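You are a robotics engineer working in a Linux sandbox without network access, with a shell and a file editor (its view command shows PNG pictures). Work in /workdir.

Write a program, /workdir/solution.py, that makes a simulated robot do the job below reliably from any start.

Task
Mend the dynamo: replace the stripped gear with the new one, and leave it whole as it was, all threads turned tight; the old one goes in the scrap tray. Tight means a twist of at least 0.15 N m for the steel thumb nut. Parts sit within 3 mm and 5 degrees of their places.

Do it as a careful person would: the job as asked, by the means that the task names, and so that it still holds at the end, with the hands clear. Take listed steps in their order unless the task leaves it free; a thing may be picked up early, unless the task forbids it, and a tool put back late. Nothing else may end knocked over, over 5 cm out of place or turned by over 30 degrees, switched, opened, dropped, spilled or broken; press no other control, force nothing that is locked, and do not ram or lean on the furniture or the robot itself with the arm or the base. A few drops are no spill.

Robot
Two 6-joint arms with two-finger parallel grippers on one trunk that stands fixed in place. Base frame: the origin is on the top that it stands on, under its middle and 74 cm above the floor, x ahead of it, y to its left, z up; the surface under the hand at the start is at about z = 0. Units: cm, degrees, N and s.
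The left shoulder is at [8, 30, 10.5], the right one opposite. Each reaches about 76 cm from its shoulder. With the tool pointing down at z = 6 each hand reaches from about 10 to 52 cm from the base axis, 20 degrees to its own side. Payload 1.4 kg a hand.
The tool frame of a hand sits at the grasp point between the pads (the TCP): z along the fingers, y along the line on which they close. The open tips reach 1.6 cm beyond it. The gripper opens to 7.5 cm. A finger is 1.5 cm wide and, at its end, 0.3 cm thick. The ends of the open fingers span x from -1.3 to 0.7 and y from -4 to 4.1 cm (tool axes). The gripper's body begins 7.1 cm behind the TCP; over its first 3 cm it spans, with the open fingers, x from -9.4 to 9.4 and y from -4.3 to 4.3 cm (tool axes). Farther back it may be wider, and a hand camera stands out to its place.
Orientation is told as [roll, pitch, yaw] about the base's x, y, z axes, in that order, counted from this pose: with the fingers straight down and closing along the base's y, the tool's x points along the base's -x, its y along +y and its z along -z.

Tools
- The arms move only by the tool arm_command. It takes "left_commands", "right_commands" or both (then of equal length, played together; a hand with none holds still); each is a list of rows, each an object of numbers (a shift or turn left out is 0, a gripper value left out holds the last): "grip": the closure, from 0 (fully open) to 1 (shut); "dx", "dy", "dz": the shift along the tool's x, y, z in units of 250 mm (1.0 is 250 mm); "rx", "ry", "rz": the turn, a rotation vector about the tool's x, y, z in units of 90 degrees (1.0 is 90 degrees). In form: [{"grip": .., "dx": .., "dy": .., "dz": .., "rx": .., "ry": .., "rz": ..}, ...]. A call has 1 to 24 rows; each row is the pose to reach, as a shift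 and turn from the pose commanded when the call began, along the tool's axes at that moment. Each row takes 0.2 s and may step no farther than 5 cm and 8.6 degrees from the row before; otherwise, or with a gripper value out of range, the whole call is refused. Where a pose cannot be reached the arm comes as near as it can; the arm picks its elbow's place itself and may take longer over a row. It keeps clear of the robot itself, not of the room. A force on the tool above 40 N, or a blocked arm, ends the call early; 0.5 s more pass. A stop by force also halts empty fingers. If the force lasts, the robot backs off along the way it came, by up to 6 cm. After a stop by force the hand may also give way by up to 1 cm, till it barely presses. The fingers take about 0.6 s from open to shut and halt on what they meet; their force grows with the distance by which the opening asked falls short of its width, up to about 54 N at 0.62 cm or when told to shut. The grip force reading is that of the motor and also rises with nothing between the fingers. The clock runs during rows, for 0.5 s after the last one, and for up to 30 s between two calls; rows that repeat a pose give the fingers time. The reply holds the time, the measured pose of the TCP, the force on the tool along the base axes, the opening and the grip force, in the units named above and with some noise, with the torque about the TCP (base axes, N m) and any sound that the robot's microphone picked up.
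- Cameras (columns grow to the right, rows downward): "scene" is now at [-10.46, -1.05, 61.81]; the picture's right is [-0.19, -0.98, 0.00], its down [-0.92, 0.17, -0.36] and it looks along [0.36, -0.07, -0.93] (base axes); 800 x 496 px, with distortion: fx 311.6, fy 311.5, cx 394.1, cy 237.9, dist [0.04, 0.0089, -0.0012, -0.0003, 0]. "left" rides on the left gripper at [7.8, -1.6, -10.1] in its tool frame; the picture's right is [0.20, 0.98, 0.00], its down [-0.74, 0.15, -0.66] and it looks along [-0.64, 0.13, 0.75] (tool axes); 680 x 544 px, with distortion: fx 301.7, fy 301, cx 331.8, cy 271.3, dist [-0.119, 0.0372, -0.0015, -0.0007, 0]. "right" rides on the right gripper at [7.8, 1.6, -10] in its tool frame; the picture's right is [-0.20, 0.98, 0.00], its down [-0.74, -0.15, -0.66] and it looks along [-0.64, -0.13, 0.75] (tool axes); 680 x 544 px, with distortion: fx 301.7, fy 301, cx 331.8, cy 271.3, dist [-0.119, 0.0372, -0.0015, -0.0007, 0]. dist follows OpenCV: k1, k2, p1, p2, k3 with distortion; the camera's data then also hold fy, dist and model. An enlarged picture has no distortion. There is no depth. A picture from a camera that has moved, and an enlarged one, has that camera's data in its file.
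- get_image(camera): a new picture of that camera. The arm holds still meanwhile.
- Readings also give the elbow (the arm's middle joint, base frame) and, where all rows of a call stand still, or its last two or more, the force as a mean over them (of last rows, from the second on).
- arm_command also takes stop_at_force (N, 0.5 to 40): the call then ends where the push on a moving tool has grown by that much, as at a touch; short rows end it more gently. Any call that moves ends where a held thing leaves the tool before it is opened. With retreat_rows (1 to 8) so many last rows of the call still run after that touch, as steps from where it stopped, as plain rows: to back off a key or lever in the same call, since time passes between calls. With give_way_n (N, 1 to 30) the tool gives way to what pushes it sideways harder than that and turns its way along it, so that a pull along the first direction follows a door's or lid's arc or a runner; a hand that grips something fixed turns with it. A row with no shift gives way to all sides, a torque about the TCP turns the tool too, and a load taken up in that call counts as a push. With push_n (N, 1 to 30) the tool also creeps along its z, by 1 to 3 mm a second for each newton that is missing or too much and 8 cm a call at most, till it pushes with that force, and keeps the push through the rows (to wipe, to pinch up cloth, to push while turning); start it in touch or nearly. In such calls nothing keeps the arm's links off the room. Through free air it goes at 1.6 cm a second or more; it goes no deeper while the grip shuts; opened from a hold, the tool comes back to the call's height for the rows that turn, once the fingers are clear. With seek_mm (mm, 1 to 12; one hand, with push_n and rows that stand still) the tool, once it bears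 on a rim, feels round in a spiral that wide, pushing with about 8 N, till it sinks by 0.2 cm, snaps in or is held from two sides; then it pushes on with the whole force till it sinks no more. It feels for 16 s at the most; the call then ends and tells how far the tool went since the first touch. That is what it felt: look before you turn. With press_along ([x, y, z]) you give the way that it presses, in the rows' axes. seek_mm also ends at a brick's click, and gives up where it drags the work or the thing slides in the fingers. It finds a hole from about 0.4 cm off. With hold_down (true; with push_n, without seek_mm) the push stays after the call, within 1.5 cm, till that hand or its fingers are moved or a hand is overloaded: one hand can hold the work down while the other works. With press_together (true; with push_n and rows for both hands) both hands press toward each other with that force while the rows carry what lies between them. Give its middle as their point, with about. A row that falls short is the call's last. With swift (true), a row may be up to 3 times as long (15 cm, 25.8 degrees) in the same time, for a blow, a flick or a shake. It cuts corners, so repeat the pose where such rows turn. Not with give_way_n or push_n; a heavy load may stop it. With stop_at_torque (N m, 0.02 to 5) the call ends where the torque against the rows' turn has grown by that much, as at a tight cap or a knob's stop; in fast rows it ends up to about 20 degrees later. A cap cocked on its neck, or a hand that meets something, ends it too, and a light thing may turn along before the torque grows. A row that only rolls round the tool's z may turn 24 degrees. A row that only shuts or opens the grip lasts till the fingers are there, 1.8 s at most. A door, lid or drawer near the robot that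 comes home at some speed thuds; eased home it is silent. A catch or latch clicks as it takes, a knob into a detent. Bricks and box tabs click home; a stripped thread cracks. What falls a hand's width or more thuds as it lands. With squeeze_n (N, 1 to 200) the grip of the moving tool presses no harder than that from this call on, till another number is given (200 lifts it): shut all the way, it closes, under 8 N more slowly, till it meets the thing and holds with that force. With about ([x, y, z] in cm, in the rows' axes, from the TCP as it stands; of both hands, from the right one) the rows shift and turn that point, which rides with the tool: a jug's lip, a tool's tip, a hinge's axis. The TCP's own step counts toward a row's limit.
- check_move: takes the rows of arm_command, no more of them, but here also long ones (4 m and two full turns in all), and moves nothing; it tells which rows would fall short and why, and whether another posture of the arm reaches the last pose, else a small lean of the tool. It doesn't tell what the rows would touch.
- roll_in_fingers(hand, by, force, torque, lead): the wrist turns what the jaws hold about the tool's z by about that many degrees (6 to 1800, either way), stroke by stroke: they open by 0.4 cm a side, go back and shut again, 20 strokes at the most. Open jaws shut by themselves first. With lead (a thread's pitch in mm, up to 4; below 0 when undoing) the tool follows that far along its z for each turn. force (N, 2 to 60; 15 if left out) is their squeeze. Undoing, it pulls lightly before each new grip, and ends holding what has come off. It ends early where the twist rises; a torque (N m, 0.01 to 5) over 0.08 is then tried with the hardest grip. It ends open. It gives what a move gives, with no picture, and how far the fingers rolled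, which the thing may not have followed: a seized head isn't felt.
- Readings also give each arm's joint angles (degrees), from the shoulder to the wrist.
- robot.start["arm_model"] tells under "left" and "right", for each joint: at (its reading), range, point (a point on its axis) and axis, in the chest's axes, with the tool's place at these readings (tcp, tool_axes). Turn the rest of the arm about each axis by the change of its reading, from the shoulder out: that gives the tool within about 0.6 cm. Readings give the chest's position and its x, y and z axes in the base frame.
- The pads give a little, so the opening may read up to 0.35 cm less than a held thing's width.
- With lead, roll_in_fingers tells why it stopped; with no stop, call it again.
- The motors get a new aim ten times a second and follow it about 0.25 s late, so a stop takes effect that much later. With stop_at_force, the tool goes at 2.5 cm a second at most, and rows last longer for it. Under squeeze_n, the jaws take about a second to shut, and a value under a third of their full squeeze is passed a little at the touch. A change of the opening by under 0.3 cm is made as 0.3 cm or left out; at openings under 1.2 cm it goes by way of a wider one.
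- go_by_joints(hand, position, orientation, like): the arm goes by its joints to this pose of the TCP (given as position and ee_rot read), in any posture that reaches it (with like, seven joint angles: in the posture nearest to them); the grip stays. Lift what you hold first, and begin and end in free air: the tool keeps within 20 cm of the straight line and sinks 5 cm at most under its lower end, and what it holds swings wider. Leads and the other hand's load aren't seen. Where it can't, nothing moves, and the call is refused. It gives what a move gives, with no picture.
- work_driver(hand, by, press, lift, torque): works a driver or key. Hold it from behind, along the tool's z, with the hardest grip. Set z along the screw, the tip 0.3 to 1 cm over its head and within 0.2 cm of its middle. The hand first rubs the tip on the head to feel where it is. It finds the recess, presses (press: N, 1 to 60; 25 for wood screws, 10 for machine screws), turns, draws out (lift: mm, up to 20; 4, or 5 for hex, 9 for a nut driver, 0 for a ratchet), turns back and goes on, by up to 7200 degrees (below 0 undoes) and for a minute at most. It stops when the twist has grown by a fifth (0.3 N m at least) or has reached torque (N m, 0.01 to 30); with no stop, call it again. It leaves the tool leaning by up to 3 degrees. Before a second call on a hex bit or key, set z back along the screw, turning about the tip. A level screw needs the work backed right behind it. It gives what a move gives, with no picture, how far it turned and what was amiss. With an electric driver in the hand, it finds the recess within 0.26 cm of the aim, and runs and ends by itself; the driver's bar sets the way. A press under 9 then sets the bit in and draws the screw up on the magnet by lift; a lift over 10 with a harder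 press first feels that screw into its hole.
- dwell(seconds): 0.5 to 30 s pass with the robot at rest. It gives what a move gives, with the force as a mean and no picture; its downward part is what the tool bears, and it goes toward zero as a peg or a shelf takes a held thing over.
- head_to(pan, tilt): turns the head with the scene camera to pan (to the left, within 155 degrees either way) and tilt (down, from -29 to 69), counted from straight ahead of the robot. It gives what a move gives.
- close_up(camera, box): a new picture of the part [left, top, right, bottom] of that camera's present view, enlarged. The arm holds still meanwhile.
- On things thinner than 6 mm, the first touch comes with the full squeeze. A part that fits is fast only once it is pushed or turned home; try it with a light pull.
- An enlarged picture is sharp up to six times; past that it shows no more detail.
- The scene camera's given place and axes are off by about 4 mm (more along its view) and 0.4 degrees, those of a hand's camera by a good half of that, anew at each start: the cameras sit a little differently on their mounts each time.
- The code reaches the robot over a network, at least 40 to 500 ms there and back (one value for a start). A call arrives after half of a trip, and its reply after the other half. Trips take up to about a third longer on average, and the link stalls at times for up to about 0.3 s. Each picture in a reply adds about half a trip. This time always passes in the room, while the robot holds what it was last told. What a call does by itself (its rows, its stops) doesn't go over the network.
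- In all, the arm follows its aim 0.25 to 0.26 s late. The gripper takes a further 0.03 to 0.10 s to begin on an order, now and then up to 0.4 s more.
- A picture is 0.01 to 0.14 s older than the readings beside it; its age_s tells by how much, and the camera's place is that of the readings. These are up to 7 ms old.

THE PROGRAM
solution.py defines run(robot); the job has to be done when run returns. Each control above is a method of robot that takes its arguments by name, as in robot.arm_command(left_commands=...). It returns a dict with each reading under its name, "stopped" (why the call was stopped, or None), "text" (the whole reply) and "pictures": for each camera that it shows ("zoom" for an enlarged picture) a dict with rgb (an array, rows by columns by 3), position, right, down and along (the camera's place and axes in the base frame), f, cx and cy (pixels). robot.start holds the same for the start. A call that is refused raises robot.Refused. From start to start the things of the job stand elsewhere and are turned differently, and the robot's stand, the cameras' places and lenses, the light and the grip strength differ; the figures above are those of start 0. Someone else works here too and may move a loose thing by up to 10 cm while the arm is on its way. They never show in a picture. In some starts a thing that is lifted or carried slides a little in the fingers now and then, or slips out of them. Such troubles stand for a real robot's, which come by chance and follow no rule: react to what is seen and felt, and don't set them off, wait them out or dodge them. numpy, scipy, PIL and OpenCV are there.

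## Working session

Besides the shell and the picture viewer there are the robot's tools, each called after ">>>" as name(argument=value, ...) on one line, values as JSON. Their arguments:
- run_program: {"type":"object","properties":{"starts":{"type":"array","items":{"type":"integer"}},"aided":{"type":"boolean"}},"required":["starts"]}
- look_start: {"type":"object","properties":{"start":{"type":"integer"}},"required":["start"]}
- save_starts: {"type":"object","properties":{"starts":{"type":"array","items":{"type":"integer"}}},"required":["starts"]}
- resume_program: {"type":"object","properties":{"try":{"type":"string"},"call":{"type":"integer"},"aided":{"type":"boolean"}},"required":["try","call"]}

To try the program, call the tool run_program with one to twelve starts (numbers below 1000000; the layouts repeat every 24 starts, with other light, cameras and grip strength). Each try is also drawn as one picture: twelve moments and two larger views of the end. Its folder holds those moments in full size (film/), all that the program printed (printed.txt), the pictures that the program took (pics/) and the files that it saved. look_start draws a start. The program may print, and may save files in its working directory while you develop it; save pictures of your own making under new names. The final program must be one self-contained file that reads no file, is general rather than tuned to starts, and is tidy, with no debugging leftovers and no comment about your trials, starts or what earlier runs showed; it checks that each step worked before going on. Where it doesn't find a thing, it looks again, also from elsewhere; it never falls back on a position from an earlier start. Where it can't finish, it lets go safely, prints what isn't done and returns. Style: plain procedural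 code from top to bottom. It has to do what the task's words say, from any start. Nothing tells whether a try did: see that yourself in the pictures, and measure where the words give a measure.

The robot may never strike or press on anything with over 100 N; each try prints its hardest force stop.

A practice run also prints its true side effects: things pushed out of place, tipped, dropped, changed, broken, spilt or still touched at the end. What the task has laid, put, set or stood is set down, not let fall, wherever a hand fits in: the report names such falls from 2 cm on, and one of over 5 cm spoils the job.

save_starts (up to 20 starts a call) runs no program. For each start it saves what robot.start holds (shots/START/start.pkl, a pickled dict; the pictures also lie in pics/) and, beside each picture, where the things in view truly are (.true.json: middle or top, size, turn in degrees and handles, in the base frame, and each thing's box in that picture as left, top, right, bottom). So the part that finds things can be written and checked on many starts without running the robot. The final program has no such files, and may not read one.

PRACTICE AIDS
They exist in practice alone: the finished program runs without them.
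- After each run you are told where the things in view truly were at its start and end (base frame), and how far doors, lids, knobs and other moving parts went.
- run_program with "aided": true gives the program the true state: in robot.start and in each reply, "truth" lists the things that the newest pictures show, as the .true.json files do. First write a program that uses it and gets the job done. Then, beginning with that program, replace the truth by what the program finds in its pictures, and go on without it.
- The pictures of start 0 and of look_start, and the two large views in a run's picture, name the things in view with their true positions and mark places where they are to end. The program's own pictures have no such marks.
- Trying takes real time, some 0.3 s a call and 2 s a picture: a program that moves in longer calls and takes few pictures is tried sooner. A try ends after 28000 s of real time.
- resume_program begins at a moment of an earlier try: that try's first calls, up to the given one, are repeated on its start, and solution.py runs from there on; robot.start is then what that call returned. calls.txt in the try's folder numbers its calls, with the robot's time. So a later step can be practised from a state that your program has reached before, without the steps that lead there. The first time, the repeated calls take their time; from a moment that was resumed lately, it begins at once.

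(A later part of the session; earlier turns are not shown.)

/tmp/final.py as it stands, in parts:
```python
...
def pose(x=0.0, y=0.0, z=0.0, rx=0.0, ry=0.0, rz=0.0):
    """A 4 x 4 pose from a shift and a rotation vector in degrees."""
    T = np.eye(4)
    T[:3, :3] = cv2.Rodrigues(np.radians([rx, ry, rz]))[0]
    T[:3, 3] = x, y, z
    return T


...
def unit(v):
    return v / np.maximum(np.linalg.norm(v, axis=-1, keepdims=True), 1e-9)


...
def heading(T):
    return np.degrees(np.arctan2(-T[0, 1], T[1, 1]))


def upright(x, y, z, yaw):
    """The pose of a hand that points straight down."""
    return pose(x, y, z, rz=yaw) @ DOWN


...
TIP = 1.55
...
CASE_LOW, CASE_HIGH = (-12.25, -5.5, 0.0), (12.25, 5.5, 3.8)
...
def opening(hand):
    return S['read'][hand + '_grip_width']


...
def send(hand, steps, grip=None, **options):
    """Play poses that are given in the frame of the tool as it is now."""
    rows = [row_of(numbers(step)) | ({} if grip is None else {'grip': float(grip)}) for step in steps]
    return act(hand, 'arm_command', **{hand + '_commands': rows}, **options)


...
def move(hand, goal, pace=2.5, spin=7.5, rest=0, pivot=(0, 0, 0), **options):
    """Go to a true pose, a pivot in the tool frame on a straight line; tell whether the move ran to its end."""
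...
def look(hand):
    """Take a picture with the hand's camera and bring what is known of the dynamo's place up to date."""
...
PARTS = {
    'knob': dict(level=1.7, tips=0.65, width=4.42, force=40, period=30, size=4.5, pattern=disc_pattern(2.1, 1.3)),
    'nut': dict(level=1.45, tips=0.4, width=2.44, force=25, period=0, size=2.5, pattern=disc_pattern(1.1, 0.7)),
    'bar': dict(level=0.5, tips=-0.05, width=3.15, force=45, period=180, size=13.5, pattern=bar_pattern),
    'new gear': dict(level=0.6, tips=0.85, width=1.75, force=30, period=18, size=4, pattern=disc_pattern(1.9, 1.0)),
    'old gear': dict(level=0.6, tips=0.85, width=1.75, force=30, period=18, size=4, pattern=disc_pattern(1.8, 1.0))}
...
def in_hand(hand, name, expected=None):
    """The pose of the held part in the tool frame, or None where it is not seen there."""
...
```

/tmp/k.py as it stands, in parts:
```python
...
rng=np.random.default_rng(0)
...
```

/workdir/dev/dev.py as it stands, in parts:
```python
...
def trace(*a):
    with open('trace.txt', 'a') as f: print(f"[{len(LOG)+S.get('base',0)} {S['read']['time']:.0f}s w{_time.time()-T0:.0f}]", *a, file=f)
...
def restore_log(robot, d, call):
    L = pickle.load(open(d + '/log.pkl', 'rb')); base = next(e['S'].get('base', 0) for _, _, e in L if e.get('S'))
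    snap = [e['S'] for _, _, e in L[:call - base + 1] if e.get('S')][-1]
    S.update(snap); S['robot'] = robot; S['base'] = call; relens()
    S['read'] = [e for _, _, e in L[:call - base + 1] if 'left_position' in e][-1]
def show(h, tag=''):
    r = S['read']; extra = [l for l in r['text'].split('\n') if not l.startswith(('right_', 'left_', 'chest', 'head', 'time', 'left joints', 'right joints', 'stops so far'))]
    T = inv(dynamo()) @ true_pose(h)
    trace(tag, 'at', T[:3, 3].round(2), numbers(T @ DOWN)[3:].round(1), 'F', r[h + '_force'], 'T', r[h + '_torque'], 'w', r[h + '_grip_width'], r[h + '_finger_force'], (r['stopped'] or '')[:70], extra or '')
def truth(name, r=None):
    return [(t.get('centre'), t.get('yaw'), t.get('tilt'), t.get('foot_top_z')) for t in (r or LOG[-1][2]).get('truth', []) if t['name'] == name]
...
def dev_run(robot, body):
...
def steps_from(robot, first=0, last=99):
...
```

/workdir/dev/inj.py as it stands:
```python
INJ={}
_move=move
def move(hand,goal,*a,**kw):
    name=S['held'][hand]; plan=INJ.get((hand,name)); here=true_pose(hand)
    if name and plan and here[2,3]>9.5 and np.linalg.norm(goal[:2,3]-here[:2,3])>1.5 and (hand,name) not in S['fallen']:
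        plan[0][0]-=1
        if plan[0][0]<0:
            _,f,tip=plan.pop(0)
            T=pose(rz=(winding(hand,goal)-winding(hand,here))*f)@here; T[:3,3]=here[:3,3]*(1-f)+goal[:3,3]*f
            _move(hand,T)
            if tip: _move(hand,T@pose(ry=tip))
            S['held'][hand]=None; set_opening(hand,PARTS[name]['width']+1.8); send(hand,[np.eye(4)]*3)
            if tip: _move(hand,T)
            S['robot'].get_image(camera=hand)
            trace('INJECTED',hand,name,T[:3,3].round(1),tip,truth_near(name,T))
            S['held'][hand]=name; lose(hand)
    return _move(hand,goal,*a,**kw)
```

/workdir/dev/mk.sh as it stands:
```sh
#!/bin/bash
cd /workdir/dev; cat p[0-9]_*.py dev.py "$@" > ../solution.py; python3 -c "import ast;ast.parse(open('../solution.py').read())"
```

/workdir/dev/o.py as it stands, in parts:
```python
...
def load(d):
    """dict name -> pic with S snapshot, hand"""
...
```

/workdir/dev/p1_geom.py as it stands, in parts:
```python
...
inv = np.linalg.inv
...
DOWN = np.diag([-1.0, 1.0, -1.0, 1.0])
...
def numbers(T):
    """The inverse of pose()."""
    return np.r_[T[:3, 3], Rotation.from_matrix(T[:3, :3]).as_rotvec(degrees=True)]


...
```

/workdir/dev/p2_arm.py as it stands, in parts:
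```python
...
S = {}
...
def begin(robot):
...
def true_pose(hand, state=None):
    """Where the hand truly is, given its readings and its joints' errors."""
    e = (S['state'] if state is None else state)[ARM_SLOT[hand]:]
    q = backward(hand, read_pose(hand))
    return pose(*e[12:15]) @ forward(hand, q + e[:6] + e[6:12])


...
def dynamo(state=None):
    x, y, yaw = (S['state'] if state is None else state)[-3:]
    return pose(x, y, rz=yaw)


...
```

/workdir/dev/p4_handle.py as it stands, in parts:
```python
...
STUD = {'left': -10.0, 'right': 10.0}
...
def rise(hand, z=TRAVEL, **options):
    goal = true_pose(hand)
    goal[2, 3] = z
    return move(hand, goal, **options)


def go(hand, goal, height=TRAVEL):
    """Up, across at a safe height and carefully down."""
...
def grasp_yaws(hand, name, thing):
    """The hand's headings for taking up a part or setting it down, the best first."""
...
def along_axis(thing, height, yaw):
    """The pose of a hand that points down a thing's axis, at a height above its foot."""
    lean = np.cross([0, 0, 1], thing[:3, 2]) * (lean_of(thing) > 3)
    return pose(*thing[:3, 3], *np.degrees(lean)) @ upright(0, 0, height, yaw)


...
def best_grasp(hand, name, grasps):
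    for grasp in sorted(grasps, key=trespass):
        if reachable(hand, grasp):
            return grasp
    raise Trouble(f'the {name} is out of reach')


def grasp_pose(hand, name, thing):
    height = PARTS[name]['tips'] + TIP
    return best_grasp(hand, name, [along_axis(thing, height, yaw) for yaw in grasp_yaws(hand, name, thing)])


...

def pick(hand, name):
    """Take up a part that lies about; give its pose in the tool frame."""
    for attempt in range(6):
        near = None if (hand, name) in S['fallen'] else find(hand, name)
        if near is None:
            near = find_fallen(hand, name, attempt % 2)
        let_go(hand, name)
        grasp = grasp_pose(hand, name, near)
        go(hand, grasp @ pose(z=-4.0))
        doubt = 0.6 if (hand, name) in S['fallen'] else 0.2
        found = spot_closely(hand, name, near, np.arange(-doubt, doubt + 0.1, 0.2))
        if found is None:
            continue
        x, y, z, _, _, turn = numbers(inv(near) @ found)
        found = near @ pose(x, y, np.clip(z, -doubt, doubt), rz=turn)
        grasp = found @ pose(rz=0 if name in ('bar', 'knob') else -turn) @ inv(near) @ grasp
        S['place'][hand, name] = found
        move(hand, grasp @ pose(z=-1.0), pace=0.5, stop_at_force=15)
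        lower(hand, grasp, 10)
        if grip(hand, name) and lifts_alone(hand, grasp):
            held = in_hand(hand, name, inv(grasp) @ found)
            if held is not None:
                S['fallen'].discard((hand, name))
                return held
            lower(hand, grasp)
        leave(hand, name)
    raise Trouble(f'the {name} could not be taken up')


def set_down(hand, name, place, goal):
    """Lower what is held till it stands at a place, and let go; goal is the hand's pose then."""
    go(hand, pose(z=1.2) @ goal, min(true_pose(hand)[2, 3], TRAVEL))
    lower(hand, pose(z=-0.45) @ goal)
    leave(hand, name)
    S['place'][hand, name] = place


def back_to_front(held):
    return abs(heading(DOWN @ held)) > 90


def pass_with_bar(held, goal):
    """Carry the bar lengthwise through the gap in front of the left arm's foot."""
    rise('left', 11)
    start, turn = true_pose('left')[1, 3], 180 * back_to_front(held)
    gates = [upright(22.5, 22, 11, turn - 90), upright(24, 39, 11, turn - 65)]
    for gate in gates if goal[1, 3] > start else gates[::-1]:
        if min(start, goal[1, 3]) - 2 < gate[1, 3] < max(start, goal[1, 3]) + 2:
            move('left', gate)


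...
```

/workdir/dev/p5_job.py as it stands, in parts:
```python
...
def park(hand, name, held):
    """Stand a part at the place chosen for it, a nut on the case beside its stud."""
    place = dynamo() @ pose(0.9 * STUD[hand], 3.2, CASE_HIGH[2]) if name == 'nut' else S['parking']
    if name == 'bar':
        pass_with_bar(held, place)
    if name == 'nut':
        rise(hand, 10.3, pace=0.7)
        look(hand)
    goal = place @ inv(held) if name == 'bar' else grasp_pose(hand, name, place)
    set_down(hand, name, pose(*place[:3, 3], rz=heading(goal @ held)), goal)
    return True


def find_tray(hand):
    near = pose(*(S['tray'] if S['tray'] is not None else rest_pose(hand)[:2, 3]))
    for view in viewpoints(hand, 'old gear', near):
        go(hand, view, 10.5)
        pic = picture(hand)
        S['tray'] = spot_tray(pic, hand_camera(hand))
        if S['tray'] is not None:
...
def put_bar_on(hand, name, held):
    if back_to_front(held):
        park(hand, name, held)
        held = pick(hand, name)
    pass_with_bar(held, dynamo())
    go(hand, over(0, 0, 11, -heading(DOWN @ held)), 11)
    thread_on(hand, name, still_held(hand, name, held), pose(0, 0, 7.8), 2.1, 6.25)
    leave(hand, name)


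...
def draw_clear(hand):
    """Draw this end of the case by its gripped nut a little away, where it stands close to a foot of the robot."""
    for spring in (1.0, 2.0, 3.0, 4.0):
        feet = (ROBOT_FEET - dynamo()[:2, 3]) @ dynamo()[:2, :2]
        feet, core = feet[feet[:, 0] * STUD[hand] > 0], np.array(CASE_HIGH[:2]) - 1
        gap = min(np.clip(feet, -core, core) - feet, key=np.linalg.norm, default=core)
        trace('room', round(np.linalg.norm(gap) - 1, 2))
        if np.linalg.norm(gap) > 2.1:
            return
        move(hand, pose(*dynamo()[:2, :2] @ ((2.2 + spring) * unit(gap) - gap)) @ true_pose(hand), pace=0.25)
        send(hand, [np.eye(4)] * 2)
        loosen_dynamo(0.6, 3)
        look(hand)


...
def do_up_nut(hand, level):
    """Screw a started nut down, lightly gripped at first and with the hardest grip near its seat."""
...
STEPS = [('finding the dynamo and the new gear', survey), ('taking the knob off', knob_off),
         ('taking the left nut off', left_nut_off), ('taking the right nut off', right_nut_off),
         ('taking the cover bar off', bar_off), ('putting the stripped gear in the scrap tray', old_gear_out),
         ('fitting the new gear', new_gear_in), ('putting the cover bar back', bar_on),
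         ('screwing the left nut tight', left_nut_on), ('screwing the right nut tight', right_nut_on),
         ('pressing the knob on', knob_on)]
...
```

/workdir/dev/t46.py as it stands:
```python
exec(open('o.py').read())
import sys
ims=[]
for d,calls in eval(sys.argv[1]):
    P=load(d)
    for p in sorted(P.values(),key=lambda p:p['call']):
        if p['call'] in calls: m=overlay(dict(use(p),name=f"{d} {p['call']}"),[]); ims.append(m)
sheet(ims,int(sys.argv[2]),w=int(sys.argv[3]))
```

View /tmp/a.png

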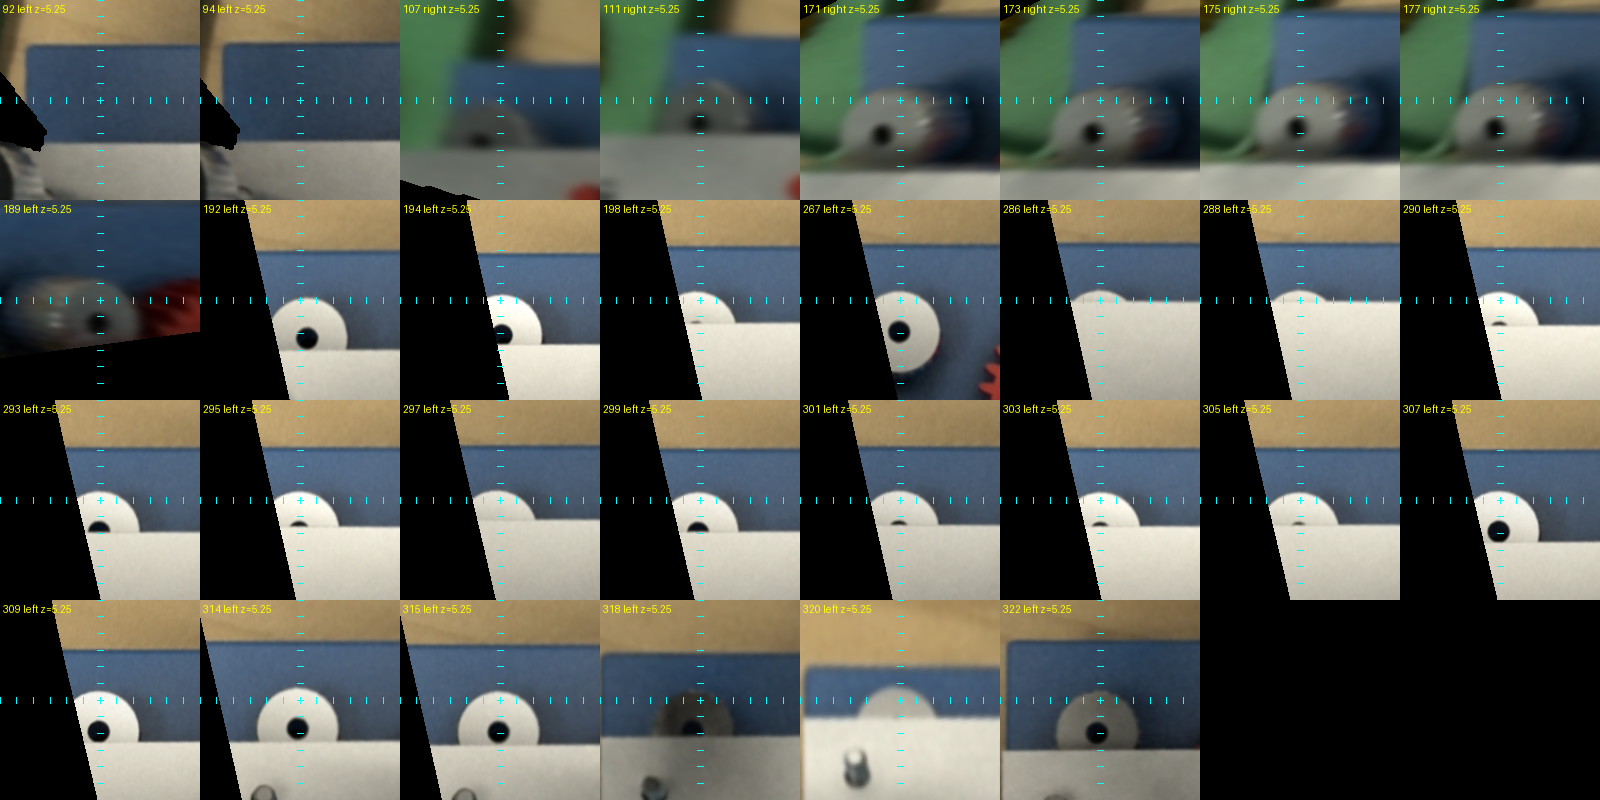

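```bash
cd /workdir/dev; cat > t48.py <<'EOF'
exec(open('o.py').read())
import sys
def path(d,hand,lo,hi):
    L=pickle.load(open(f'/workdir/runs/{d}/log.pkl','rb'))
    for i in range(lo,hi+1):
        k,a,e=L[i]
        if 'left_position' not in e: print(i,k,e['text'][:100]); continue
        S.update([x['S'] for _,_,x in L[:i+1] if x.get('S')][-1]); S['read']=e
        T=inv(dynamo())@true_pose(hand)
        print(i,k,len(a.get(hand+'_commands',[])),T[:3,3].round(2),numbers(T@DOWN)[3:].round(1),e[hand+'_force'],e[hand+'_grip_width'],(e['stopped'] or '')[:40])
for args in eval(sys.argv[1]): path(*args)
EOF
python3 t48.py "[('039_start60','left',92,100)]"; for s in 51 52 53 54 55 56 57 58 59 61; do grep "closely nut" ../runs/039_start$s/trace.txt | cut -c1-80 | tr '\n' ' '; echo; done
python3 t46.py "[('039_start60',(90,92,94))]" 3 520
```

```text
92 get_image taken
93 arm_command 1 [-10.14   0.13  10.32] [  0.4  -0.2 162.9] [0.3, -0.8, -2.6] 2.43 
94 get_image taken
95 check_move every row is in reach
96 arm_command 10 [-9.04  3.22 10.4 ] [-0.3  0.1 90.6] [-0.7, -0.2, -0.4] 2.43 
97 arm_command 2 [-8.94  3.08  7.04] [-0.1 -0.3 89.8] [5.1, -0.2, 7.9] 2.45 
98 arm_command 12 [-8.93  3.34  5.73] [-0.1 -0.1 90. ] [0.8, -1.2, 0.6] 2.43 stopped in row 12 (left hand): the force
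99 arm_command 1 [-8.92  3.32  5.73] [-0.1 -0.1 90. ] [0.6, -0.6, -1.0] 4.24 
100 arm_command 3 [-8.96  3.32 11.02] [-0.1 -0.1 90. ] [0.1, -0.3, -3.0] 4.24 
[321 536s w651] closely nut 0.88 [ 23.01  17.17   3.62   0.31   0.73 -12.74] [416 708s w847] closely nut 0.87 [ 18.99  -0.62   3.78   0.25   0.74 -13.33] 
[327 498s w697] closely nut 0.85 [17.8  17.28  3.79 -0.15  0.49 23.82] [440 676s w918] closely nut 0.84 [24.94  0.73  3.81  0.05  0.19 23.13] 
[310 475s w628] closely nut 0.78 [19.31 19.35  3.83  0.18  0.25 13.31] [424 657s w858] closely nut 0.87 [24.43  0.64  3.84  0.17  0.32 12.64] 
[326 541s w677] closely nut 0.8 [22.84 19.66  3.78  0.26  0.39  8.1 ] [415 708s w864] closely nut 0.95 [25.23  1.75  3.81  0.17  0.09  6.86] 
[324 519s w637] closely nut 0.79 [19.69 16.38  3.82  0.08  0.5   9.85] [410 675s w815] closely nut 0.94 [22.82 -1.04  3.84  0.03  0.21  8.9 ] 
[338 571s w751] closely nut 0.76 [20.09 19.39  3.77  0.16  0.45 -5.69] [441 756s w970] closely nut 0.92 [18.53  1.3   3.88  0.23  0.43 -6.05] 
[344 549s w738] closely nut 0.87 [ 25.29  12.57   3.77   0.07   0.28 -27.23] [446 727s w951] closely nut 0.86 [ 18.98  -4.27   3.8    0.09   0.16 -20.52] 
[325 504s w654] closely nut 0.94 [16.17 15.15  3.77  0.24  0.18 17.84] [417 663s w834] closely nut 0.98 [21.68 -2.21  3.76  0.03  0.4  16.85] 
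[311 524s w700] closely nut 0.84 [18.73 16.07  3.78  0.2   0.86 -2.06] [401 690s w892] closely nut 0.92 [18.1  -1.89  3.86  0.19  0.54 -2.38] 
[319 503s w655] closely nut 0.72 [22.97 15.83  3.81  0.01  0.88  8.77] [410 664s w836] closely nut 0.89 [25.9  -2.17  3.89  0.12  0.31  7.38] 
```

View /tmp/a.png

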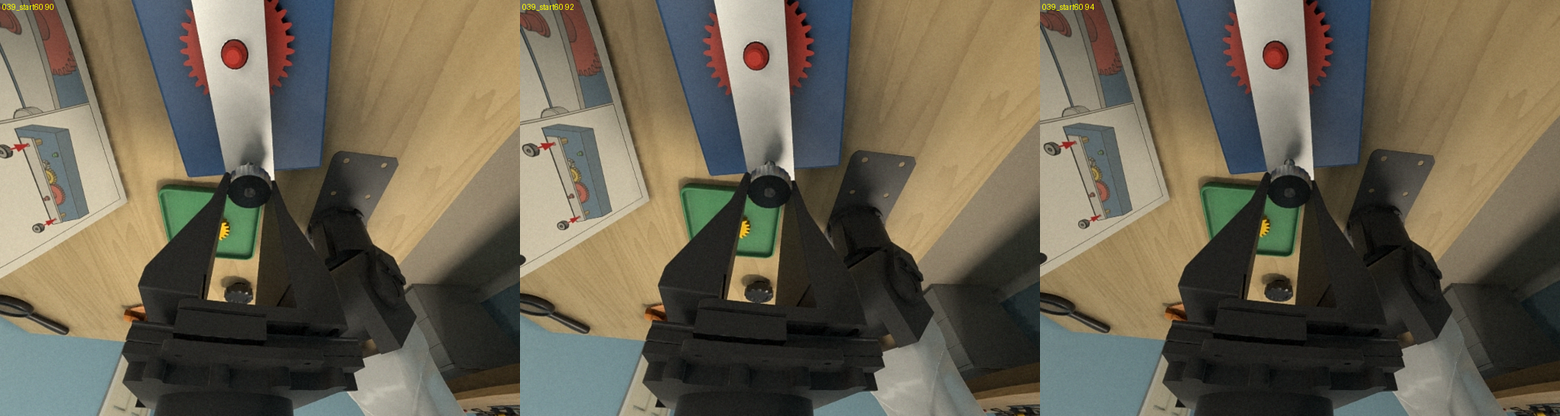

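```bash
cd /workdir/dev; cat > t49.py <<'EOF'
exec(open('o.py').read())
import sys
for d in sys.argv[1:]:
    L=pickle.load(open(f'/workdir/runs/{d}/log.pkl','rb')); last=None; print(d)
    for i,(k,a,e) in enumerate(L):
        if e.get('S'):
            x=e['S']['state'][-3:]
            if last is None or np.hypot(*(x-last)[:2])>0.5 or abs(x-last)[2]>2.5: print('  ',i,x.round(1)); last=x
EOF
python3 t49.py 039_start53; sed -n '/===== 9/,/===== 10/p' ../runs/039_start53/trace.txt | grep -v settle | cut -c1-190 | tail -32
```

```text
039_start53
   3 [ 18.5   9.5 -77.3]
   388 [ 21.3   8.6 -91.9]
   391 [ 21.3   9.1 -90.3]
   551 [ 21.3   9.7 -90. ]
[447 684s w888]   hover [[0.12, 0.04, 0.07]] [ 0.1 -0.1 -0.2]
[449 686s w890]   hover [[-0.01, 0.04, -0.09]] [ 0.   0.2 -0.1]
[450 687s w892]   lower 0.55 [0.8, 2.5, 2.2] False
[452 691s w898] starting at [9.84 0.02 8.72] [  1.2  -0.1 154. ] F [-0.3, -0.7, 5.6] T [-0.07, -0.01, 0.08] w 2.43 22.1  
[454 695s w904] starting at [10.25 -0.04  8.65] [ 0.  -0.7 35.1] F [1.8, 1.5, 8.7] T [-0.25, 0.05, 0.07] w 2.43 21.6  
[458 697s w909] raised 72 [10.    0.04  0.14]
[458 697s w909] pulled 0.6 gap -0.00 [-1.3, -2.9, -7.4]
[464 706s w916]   grip nut 2.43 22.2
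[465 712s w924] turned 6.93 at [10.13  0.04  8.76] [ 0.  -0.2 35.4] F [2.4, 4.8, -0.6] T [-0.1, 0.04, 0.07] w 2.43 21.9  
[470 720s w932]   grip nut 2.43 21.6
[471 725s w939] turned 6.87 at [10.08  0.    8.68] [-0.1 -0.2 35.5] F [3.3, 4.6, 0.7] T [0.13, -0.1, 0.08] w 2.43 22.4  
[475 732s w945]   grip nut 2.46 21.5
[476 737s w952] turned 6.80 at [10.12 -0.11  8.7 ] [-0.4 -0.4 35.6] F [2.6, 1.3, -0.4] T [0.04, -0.06, 0.08] w 2.46 21.9  
[481 744s w958]   grip nut 2.43 22.3
[482 750s w965] turned 6.74 at [10.05 -0.11  8.53] [-0.1 -0.2 35.1] F [3.3, 5.5, -0.2] T [-0.02, -0.03, 0.07] w 2.43 22.0  
[486 757s w972]   grip nut 2.43 21.5
[486 757s w972] room 10.59
[487 762s w979] turned 6.67 at [10.05 -0.11  8.54] [-0.3  0.2 35.1] F [0.0, 0.8, 0.6] T [0.09, -0.15, 0.06] w 2.43 22.3  
[492 770s w985]   grip nut 2.46 21.2
[492 770s w985] room 10.61
[493 775s w992] turned 6.61 at [10.11 -0.01  8.42] [ 0.   0.  35.1] F [2.9, 6.0, -0.8] T [-0.08, 0.0, 0.07] w 2.46 21.3  
[498 783s w998]   grip nut 2.43 22.1
[498 783s w998] room 10.64
[499 788s w1005] turned 6.54 at [10.07 -0.07  8.35] [-0.4 -0.3 35.3] F [2.4, 2.8, 0.3] T [0.13, -0.15, 0.03] w 2.43 21.7  
[504 795s w1012]   grip nut 2.4 60.2
[506 803s w1025] turned 6.48 at [10.1   0.15  8.32] [ 0.2 -0.3 33.8] F [4.2, 5.4, 0.5] T [-0.04, -0.01, 0.03] w 2.4 59.7  
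[512 811s w1032]   grip nut 2.4 59.7
[513 814s w1037] turned 6.46 at [10.01 -0.19  8.44] [  -0.3   -0.3 -149.2] F [0.0, 2.2, -1.0] T [0.19, -0.31, -0.08] w 2.4 60.0 stopped in row 9 (right hand): the torque grew by the amount a
[521 824s w1050] twists [0.19, 0.21, 0.26, 0.33, 0.39, 0.38, 0.43, 0.46]
[527 827s w1055] on axis nut 0.32 [-0.01 -0.06 -0.04  0.12 -0.07 -0.11]
[530 829s w1058] on axis nut 0.91 [ 0.05 -0.07  0.09  0.41 -0.08 -1.28]
[532 834s w1060] ===== 10 pressing the knob on
```

```bash
cd /workdir/dev; awk -F'[[ ]' '$2>=376 && $2<=408' ../runs/039_start53/trace.txt | cut -c1-190; python3 t48.py "[('039_start53','left',382,392)]"
```

```text
[377 578s w759] room 0.71
[380 582s w765] case left 64 surprise 4.2 [-0.17  0.27 -0.1   0.35 -1.08  0.82]
[380 582s w766] case left 64 surprise 4.2 [-0.17  0.28 -0.09  0.36 -1.08  0.82]
[380 582s w766] room 1.07
[383 587s w776] case left 0 surprise 1.4 [-0.07 -0.6  -0.62  0.   -0.52  0.51]
[383 587s w777] case left 0 surprise 1.2 [-0.06 -0.6  -0.62  0.   -0.47  0.46]
[383 587s w777] room 6.61
[385 595s w788] turned 6.65 at [-10.59  -0.24   8.58] [  1.8  -2.3 -65.4] F [0.2, -3.5, -6.9] T [0.32, 0.06, 0.05] w 2.46 23.5  
[388 599s w793] case left 59 surprise 4.5 [-0.2   0.2   0.54 -0.42  2.1  -0.83]
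[388 599s w793]   settle [-0.18  0.76  0.14 -0.88  0.02 -2.34]
[391 602s w796]   settle [-0.09  0.05  2.04 -0.06  0.31 -0.1 ]
[393 603s w798]   settle [ 0.04  0.06  0.14 -0.01  0.07 -0.08]
[394 606s w799]   grip nut 2.46 22.1
[394 606s w799] room 6.24
[395 611s w808] turned 6.59 at [-9.86  0.12  8.63] [  0.5  -0.6 -60.8] F [-1.7, 0.9, 3.4] T [-0.09, -0.08, 0.07] w 2.46 21.7  
[398 615s w812]   settle [ 0.11  0.09 -0.01  0.29  0.48  0.2 ]
[400 619s w815]   grip nut 2.43 21.4
[400 619s w815] room 6.28
[401 624s w823] turned 6.52 at [-9.86 -0.1   8.52] [ -0.1  -0.2 -62.5] F [-0.9, 3.9, -0.3] T [-0.13, 0.01, 0.06] w 2.43 21.6  
[404 629s w826]   settle [ 0.05 -0.03 -0.06 -0.21  0.17 -0.68]
[405 630s w828]   grip nut 2.4 59.4
[407 639s w841] turned 6.46 at [-9.99 -0.12  8.27] [ -0.2  -0.6 -32.3] F [-0.1, 1.9, -4.3] T [-0.03, -0.13, -0.08] w 2.4 60.2 stopped in row 7 (left hand): the torque grew by the amount aske
382 arm_command 2 [-7.65  5.58  8.83] [  5.8   1.8 161.3] [-3.2, 4.4, -6.5] 2.46 
383 get_image taken
384 arm_command 24 [-7.87  5.11  8.6 ] [  0.5  -1.6 -80.8] [1.2, 0.0, -5.6] 2.46 
385 arm_command 3 [-8.69  4.95  8.55] [  1.3  -2.5 -80.5] [0.2, -3.5, -6.9] 2.46 
386 arm_command 1 [-8.67  5.19  8.79] [  2.1  -1.6 -80.2] [0.1, 0.3, 1.2] 4.26 
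387 arm_command 15 [-8.41  5.42  8.53] [  0.3  -0.6 167.2] [1.9, 0.6, 0.6] 4.26 
388 get_image taken
389 arm_command 1 [-10.39   0.16  10.33] [  -0.2    0.6 -177.6] [0.5, 0.6, -2.6] 4.26 
390 arm_command 1 [-10.54  -0.37  10.45] [  -0.6   -0.5 -175.4] [-0.2, 0.5, -2.1] 4.26 
391 get_image taken
392 arm_command 5 [-10.14   0.11   8.72] [  -0.    -0.1 -177.1] [0.5, -2.0, 0.5] 4.26 
```

```bash
cd /workdir/dev; python3 - <<'EOF'
import pickle,numpy as np
L=pickle.load(open('/workdir/runs/039_start53/log.pkl','rb'))
for i in range(376,385):
    k,a,e=L[i]
    if k=='arm_command': r=a['left_commands']; print(i,len(r),{k:round(v*25,2) for k,v in r[-1].items() if k[0]=='d'},e['left_position'],e['left_ee_rot'],e['left_force'],e['left_joint angles'],e['stopped'])
EOF
python3 t46.py "[('039_start53',(376,380,383))]" 3 520; grep -h "room" ../runs/039_start*/trace.txt ../runs/03[0-5]*/trace.txt | awk '$5<2.2' | head -40
```

```text
376 2 {'dx': 0.0, 'dy': 0.0, 'dz': 0.0} [15.85, 20.36, 8.48] [9.1, -3.5, 83.2] [-6.3, 0.6, 1.5] [27.1, -25.7, 0.0, 133.7, 81.7, 90.1, 110.5] None
378 10 {'dx': 0.75, 'dy': -2.32, 'dz': -0.46} [16.6, 20.33, 8.86] [12.8, -5.3, 82.2] [-7.8, 2.8, 0.9] [26.5, -19.8, 0.0, 129.8, 83.8, 90.8, 109.4] None
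379 2 {'dx': 0.0, 'dy': 0.0, 'dz': 0.0} [16.61, 20.34, 8.86] [12.8, -5.3, 82.2] [-6.8, 2.4, 1.3] [26.5, -19.8, 0.0, 129.8, 83.8, 90.8, 109.4] None
381 13 {'dx': 0.35, 'dy': -2.97, 'dz': -0.8} [21.6, 19.48, 8.8] [7.9, -6.4, 83.9] [-3.6, 2.9, -6.8] [24.4, -12.8, 0.0, 124.0, 78.3, 93.5, 109.0] None
382 2 {'dx': 0.0, 'dy': 0.0, 'dz': 0.0} [21.61, 19.48, 8.8] [7.9, -6.4, 83.9] [-3.2, 4.4, -6.5] [24.4, -12.8, 0.0, 124.0, 78.3, 93.5, 109.0] None
384 24 {'dx': -1.11, 'dy': -0.41, 'dz': 0.37} [22.2, 20.31, 8.46] [-4.3, -3.2, -158.8] [1.2, 0.0, -5.6] [42.1, -18.3, 0.0, 128.7, 74.8, 89.1, -116.9] None
[374 575s w753] room 0.6
[377 578s w759] room 0.71
[380 582s w766] room 1.07
[398 680s w879] room 1.63
[404 694s w894] room 1.59
[411 709s w911] room 1.57
[363 620s w814] room 1.18
[369 634s w829] room 1.18
[374 647s w844] room 1.16
[517 857s w1027] room 0.43
[520 861s w1035] room 0.52
[523 866s w1044] room 1.16
[456 675s w898] room 2.19
[548 780s w1072] room 0.21
[551 784s w1081] room 1.18
[560 801s w1115] room 1.77
[569 818s w1146] room 1.78
[418 641s w899] room 1.25
[425 656s w923] room 1.24
[433 671s w946] room 1.23
[605 938s w1311] room 1.88
[611 951s w1329] room 1.88
[617 964s w1350] room 1.87
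```

View /tmp/a.png

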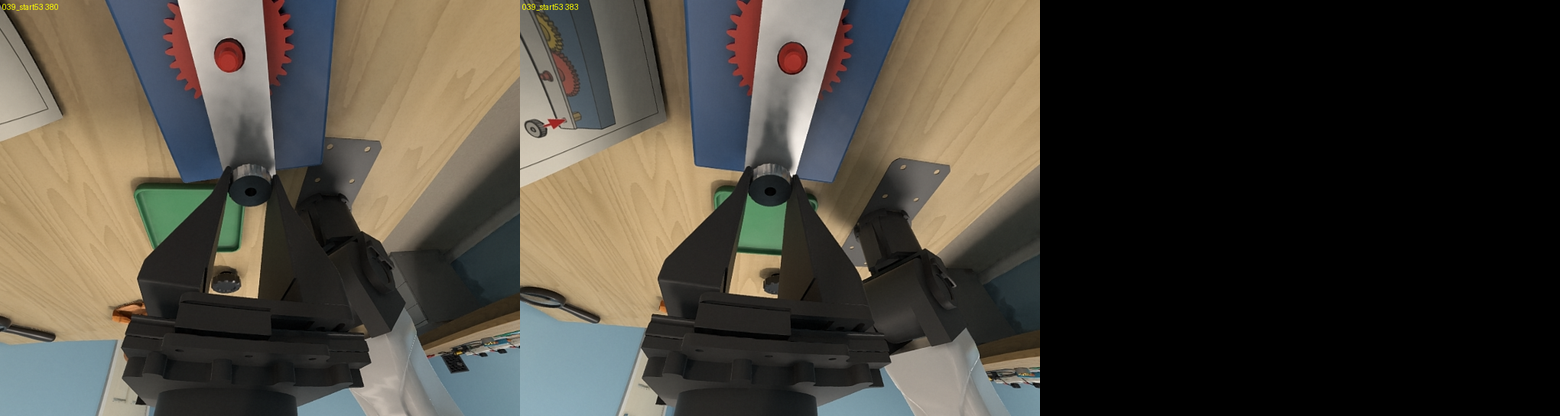

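```bash
cd /workdir/dev; mkdir -p old/v039 && cp p[0-9]_*.py old/v039/; python3 - <<'EOF'
def sub(path, old, new):
    s=open(path).read(); assert s.count(old)==1, (path, old, s.count(old)); open(path,'w').write(s.replace(old,new))
sub('p4_handle.py','''def grasp_pose(hand, name, thing):
    height = PARTS[name]['tips'] + TIP
    return best_grasp(hand, name, [along_axis(thing, height, yaw) for yaw in grasp_yaws(hand, name, thing)])
''','''def grasp_pose(hand, name, thing, attempt=0):
    """The hand's pose on an upright part; later attempts turn about a round one and shift along the bar."""
    yaws = grasp_yaws(hand, name, thing)
    if name == 'bar':
        thing = thing @ pose((0, 0, 4.5, -4.5, 7.5, -7.5, 0)[attempt])
    else:
        yaws = np.roll(yaws, -attempt)
    return best_grasp(hand, name, [along_axis(thing, PARTS[name]['tips'] + TIP, yaw) for yaw in yaws])
''')
sub('p4_handle.py','''def pick(hand, name):
    """Take up a part that lies about; give its pose in the tool frame."""
    for attempt in range(6):''','''def awkward(held):
    """Whether the bar is held back to front or off its middle."""
    return abs(heading(DOWN @ held)) > 90 or abs(held[0, 3]) > 3


def pick(hand, name):
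    """Take up a part that lies about; give its pose in the tool frame."""
    for attempt in range(7):''')
sub('p4_handle.py','grasp = grasp_pose(hand, name, near)\n','grasp = grasp_pose(hand, name, near, attempt)\n')
sub('p4_handle.py','''            held = in_hand(hand, name, inv(grasp) @ found)
''','''            held = inv(grasp) @ found
            held = held if name == 'bar' and awkward(held) else in_hand(hand, name, held)
''')
sub('p4_handle.py','''def back_to_front(held):
    return abs(heading(DOWN @ held)) > 90


''','')
sub('p4_handle.py','''    start, turn = true_pose('left')[1, 3], 180 * back_to_front(held)
    gates = [upright(22.5, 22, 11, turn - 90), upright(24, 39, 11, turn - 65)]
''','''    start = (true_pose('left') @ held)[1, 3]
    gates = [pose(22.5, 22, 9.5, rz=-90), pose(24, 39, 9.5, rz=-65)]
''')
sub('p4_handle.py','''            move('left', gate)
''','''            move('left', gate @ inv(held))
''')
sub('p5_job.py','    if back_to_front(held):','    if awkward(held):')
sub('p5_job.py','''    place = dynamo() @ pose(0.9 * STUD[hand], 3.2, CASE_HIGH[2]) if name == 'nut' else S['parking']
    if name == 'bar':
        pass_with_bar(held, place)
    if name == 'nut':
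        rise(hand, 10.3, pace=0.7)
        look(hand)
    goal = place @ inv(held) if name == 'bar' else grasp_pose(hand, name, place)
    set_down(hand, name, pose(*place[:3, 3], rz=heading(goal @ held)), goal)
''','''    if name == 'nut':
        rise(hand, 10.3, pace=0.7)
        place = pose(0.9 * STUD[hand], 3.65, CASE_HIGH[2])
        aim = inv(dynamo()) @ grasp_pose(hand, name, dynamo() @ place)
        go(hand, pose(z=4.5) @ dynamo() @ aim, 10.3)
        look(hand)
        place, goal = dynamo() @ place, dynamo() @ aim
    elif name == 'bar':
        place, goal = S['parking'], S['parking'] @ inv(held)
        pass_with_bar(held, place)
    else:
        place, goal = S['parking'], grasp_pose(hand, name, S['parking'])
    set_down(hand, name, pose(*place[:3, 3], rz=heading(goal @ held)), goal)
''')
sub('p5_job.py','''    """Draw this end of the case by its gripped nut a little away, where it stands close to a foot of the robot."""
    for spring in (1.0, 2.0, 3.0, 4.0):''','''    """Ease this end of the case a little away by its gripped nut, where it stands close to a foot of the robot."""
    for _ in range(2):''')
sub('p5_job.py','''        move(hand, pose(*dynamo()[:2, :2] @ ((2.2 + spring) * unit(gap) - gap)) @ true_pose(hand), pace=0.25)
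        send(hand, [np.eye(4)] * 2)
''','''        shift = (inv(true_pose(hand)) @ dynamo())[:3, :2] @ (2.7 * unit(gap) - gap)
        lifts, shares = np.interp(range(20), [-1, 3, 14, 18], [0, 1, 1, 0]), np.interp(range(20), [4, 11], [0, 1])
        send(hand, [pose(*shift * part - [0, 0, lift]) for lift, part in zip(lifts, shares)])
''')
EOF
cat > tmp.py <<'EOF'
def body(robot):
    restore_log(robot,'/workdir/runs/039_start53',374); hand='left'
    trace(S['held'],opening(hand)); 
    draw_clear(hand); show(hand,'drawn'); look(hand); trace(S['state'][-3:], truth('dynamo case'))
    do_up_nut(hand,6.72); look(hand);  trace(S['state'][-3:], truth('dynamo case'))
def run(robot): dev_run(robot,body)
EOF
./mk.sh tmp.py; python3 final.py /tmp/final.py; sed -n 372,376p ../runs/039_start53/calls.txt
```

```text
unused top ['run']
1784 lines; longest 124 ; over 130: []
372 571.6 s get_image
373 572.6 s arm_command
374 575.2 s arm_command
375 577.2 s arm_command
376 578.1 s arm_command
```

```bash
cd /workdir/runs; for f in $(grep -l "left the tool" */trace.txt); do awk -v f=${f%/*} '/=====/{s=$5} /left the tool/{print f, "step",s, $1,$5,$6,$7,$8,$9,$10,$11,$12,$13}' $f; done | cut -c1-130; ls -d */ | wc -l; grep -l "ALL DONE" */trace.txt | wc -l
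```

```text
026_start2 step 7 [277 left [27.7 44.3 11. ] stopped in row 4
027_start15 step 4 [215 left [21. 36.7 11.2] stopped in row 7 (left
027_start15 step 4 [231 left [20.2 33. 11. ] stopped in row 3
027_start24 step 7 [275 left [23. 41.2 11.1] stopped in row 9 (left
027_start28 step 8 [340 left [18.2 17.1 10.6] stopped in row 1 (left
029_start0 step  [204 left [19.1 4. 11.5] stopped in row 1 (left
035_start37 step 10 [942 left [21.8 43.7 12.9] stopped in row 5 (left
035_start49 step 2 [375 left [21.1 8.3 12.8] stopped in row 2 (left
039_start57 step 7 [283 left [31. 43.9 3.5] stopped in row 7 (left
039_start62 step 4 [201 left [22.5 22. 11.1] stopped in row 5 (left
115
46
```

```bash
cd /workdir/dev; cat > r4.py <<'EOF'
def body(robot):
    begin(robot); rng=np.random.default_rng(int(robot.start['pictures']['scene']['rgb'].sum()))
    keys={1:('left','knob'),2:('left','nut'),3:('right','nut'),4:('left','bar'),5:('right','old gear'),6:('left','new gear'),7:('left','bar'),8:('left','nut'),9:('right','nut'),10:('left','knob')}
    chosen=[4,7]+[int(rng.choice([1,2,3,5,6,8,9,10]))]*(rng.random()<OTHERS)
    def wrapped(i,step):
        def f():
            INJ.clear()
            if i in chosen:
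                name=keys[i][1]; n={'bar':3,'nut':1}.get(name,2)
                k=rng.integers(0,n) if name!='bar' else rng.choice([0,0,0,1]) if i==4 else rng.choice([1,2,2,2])
                INJ[keys[i]]=[[k,rng.uniform(0.05,0.95),0 if rng.random()<0.7 else rng.choice([-1,1])*rng.integers(5,15)]]
            step()
        return f
    STEPS[:]=[(t,wrapped(i,s)) for i,(t,s) in enumerate(STEPS)]
    trace('chosen',sorted(chosen)); steps_from(robot)
OTHERS=0.0
def run(robot): dev_run(robot,body)
EOF
./mk.sh inj.py r4.py
```

```text
(no output)
```

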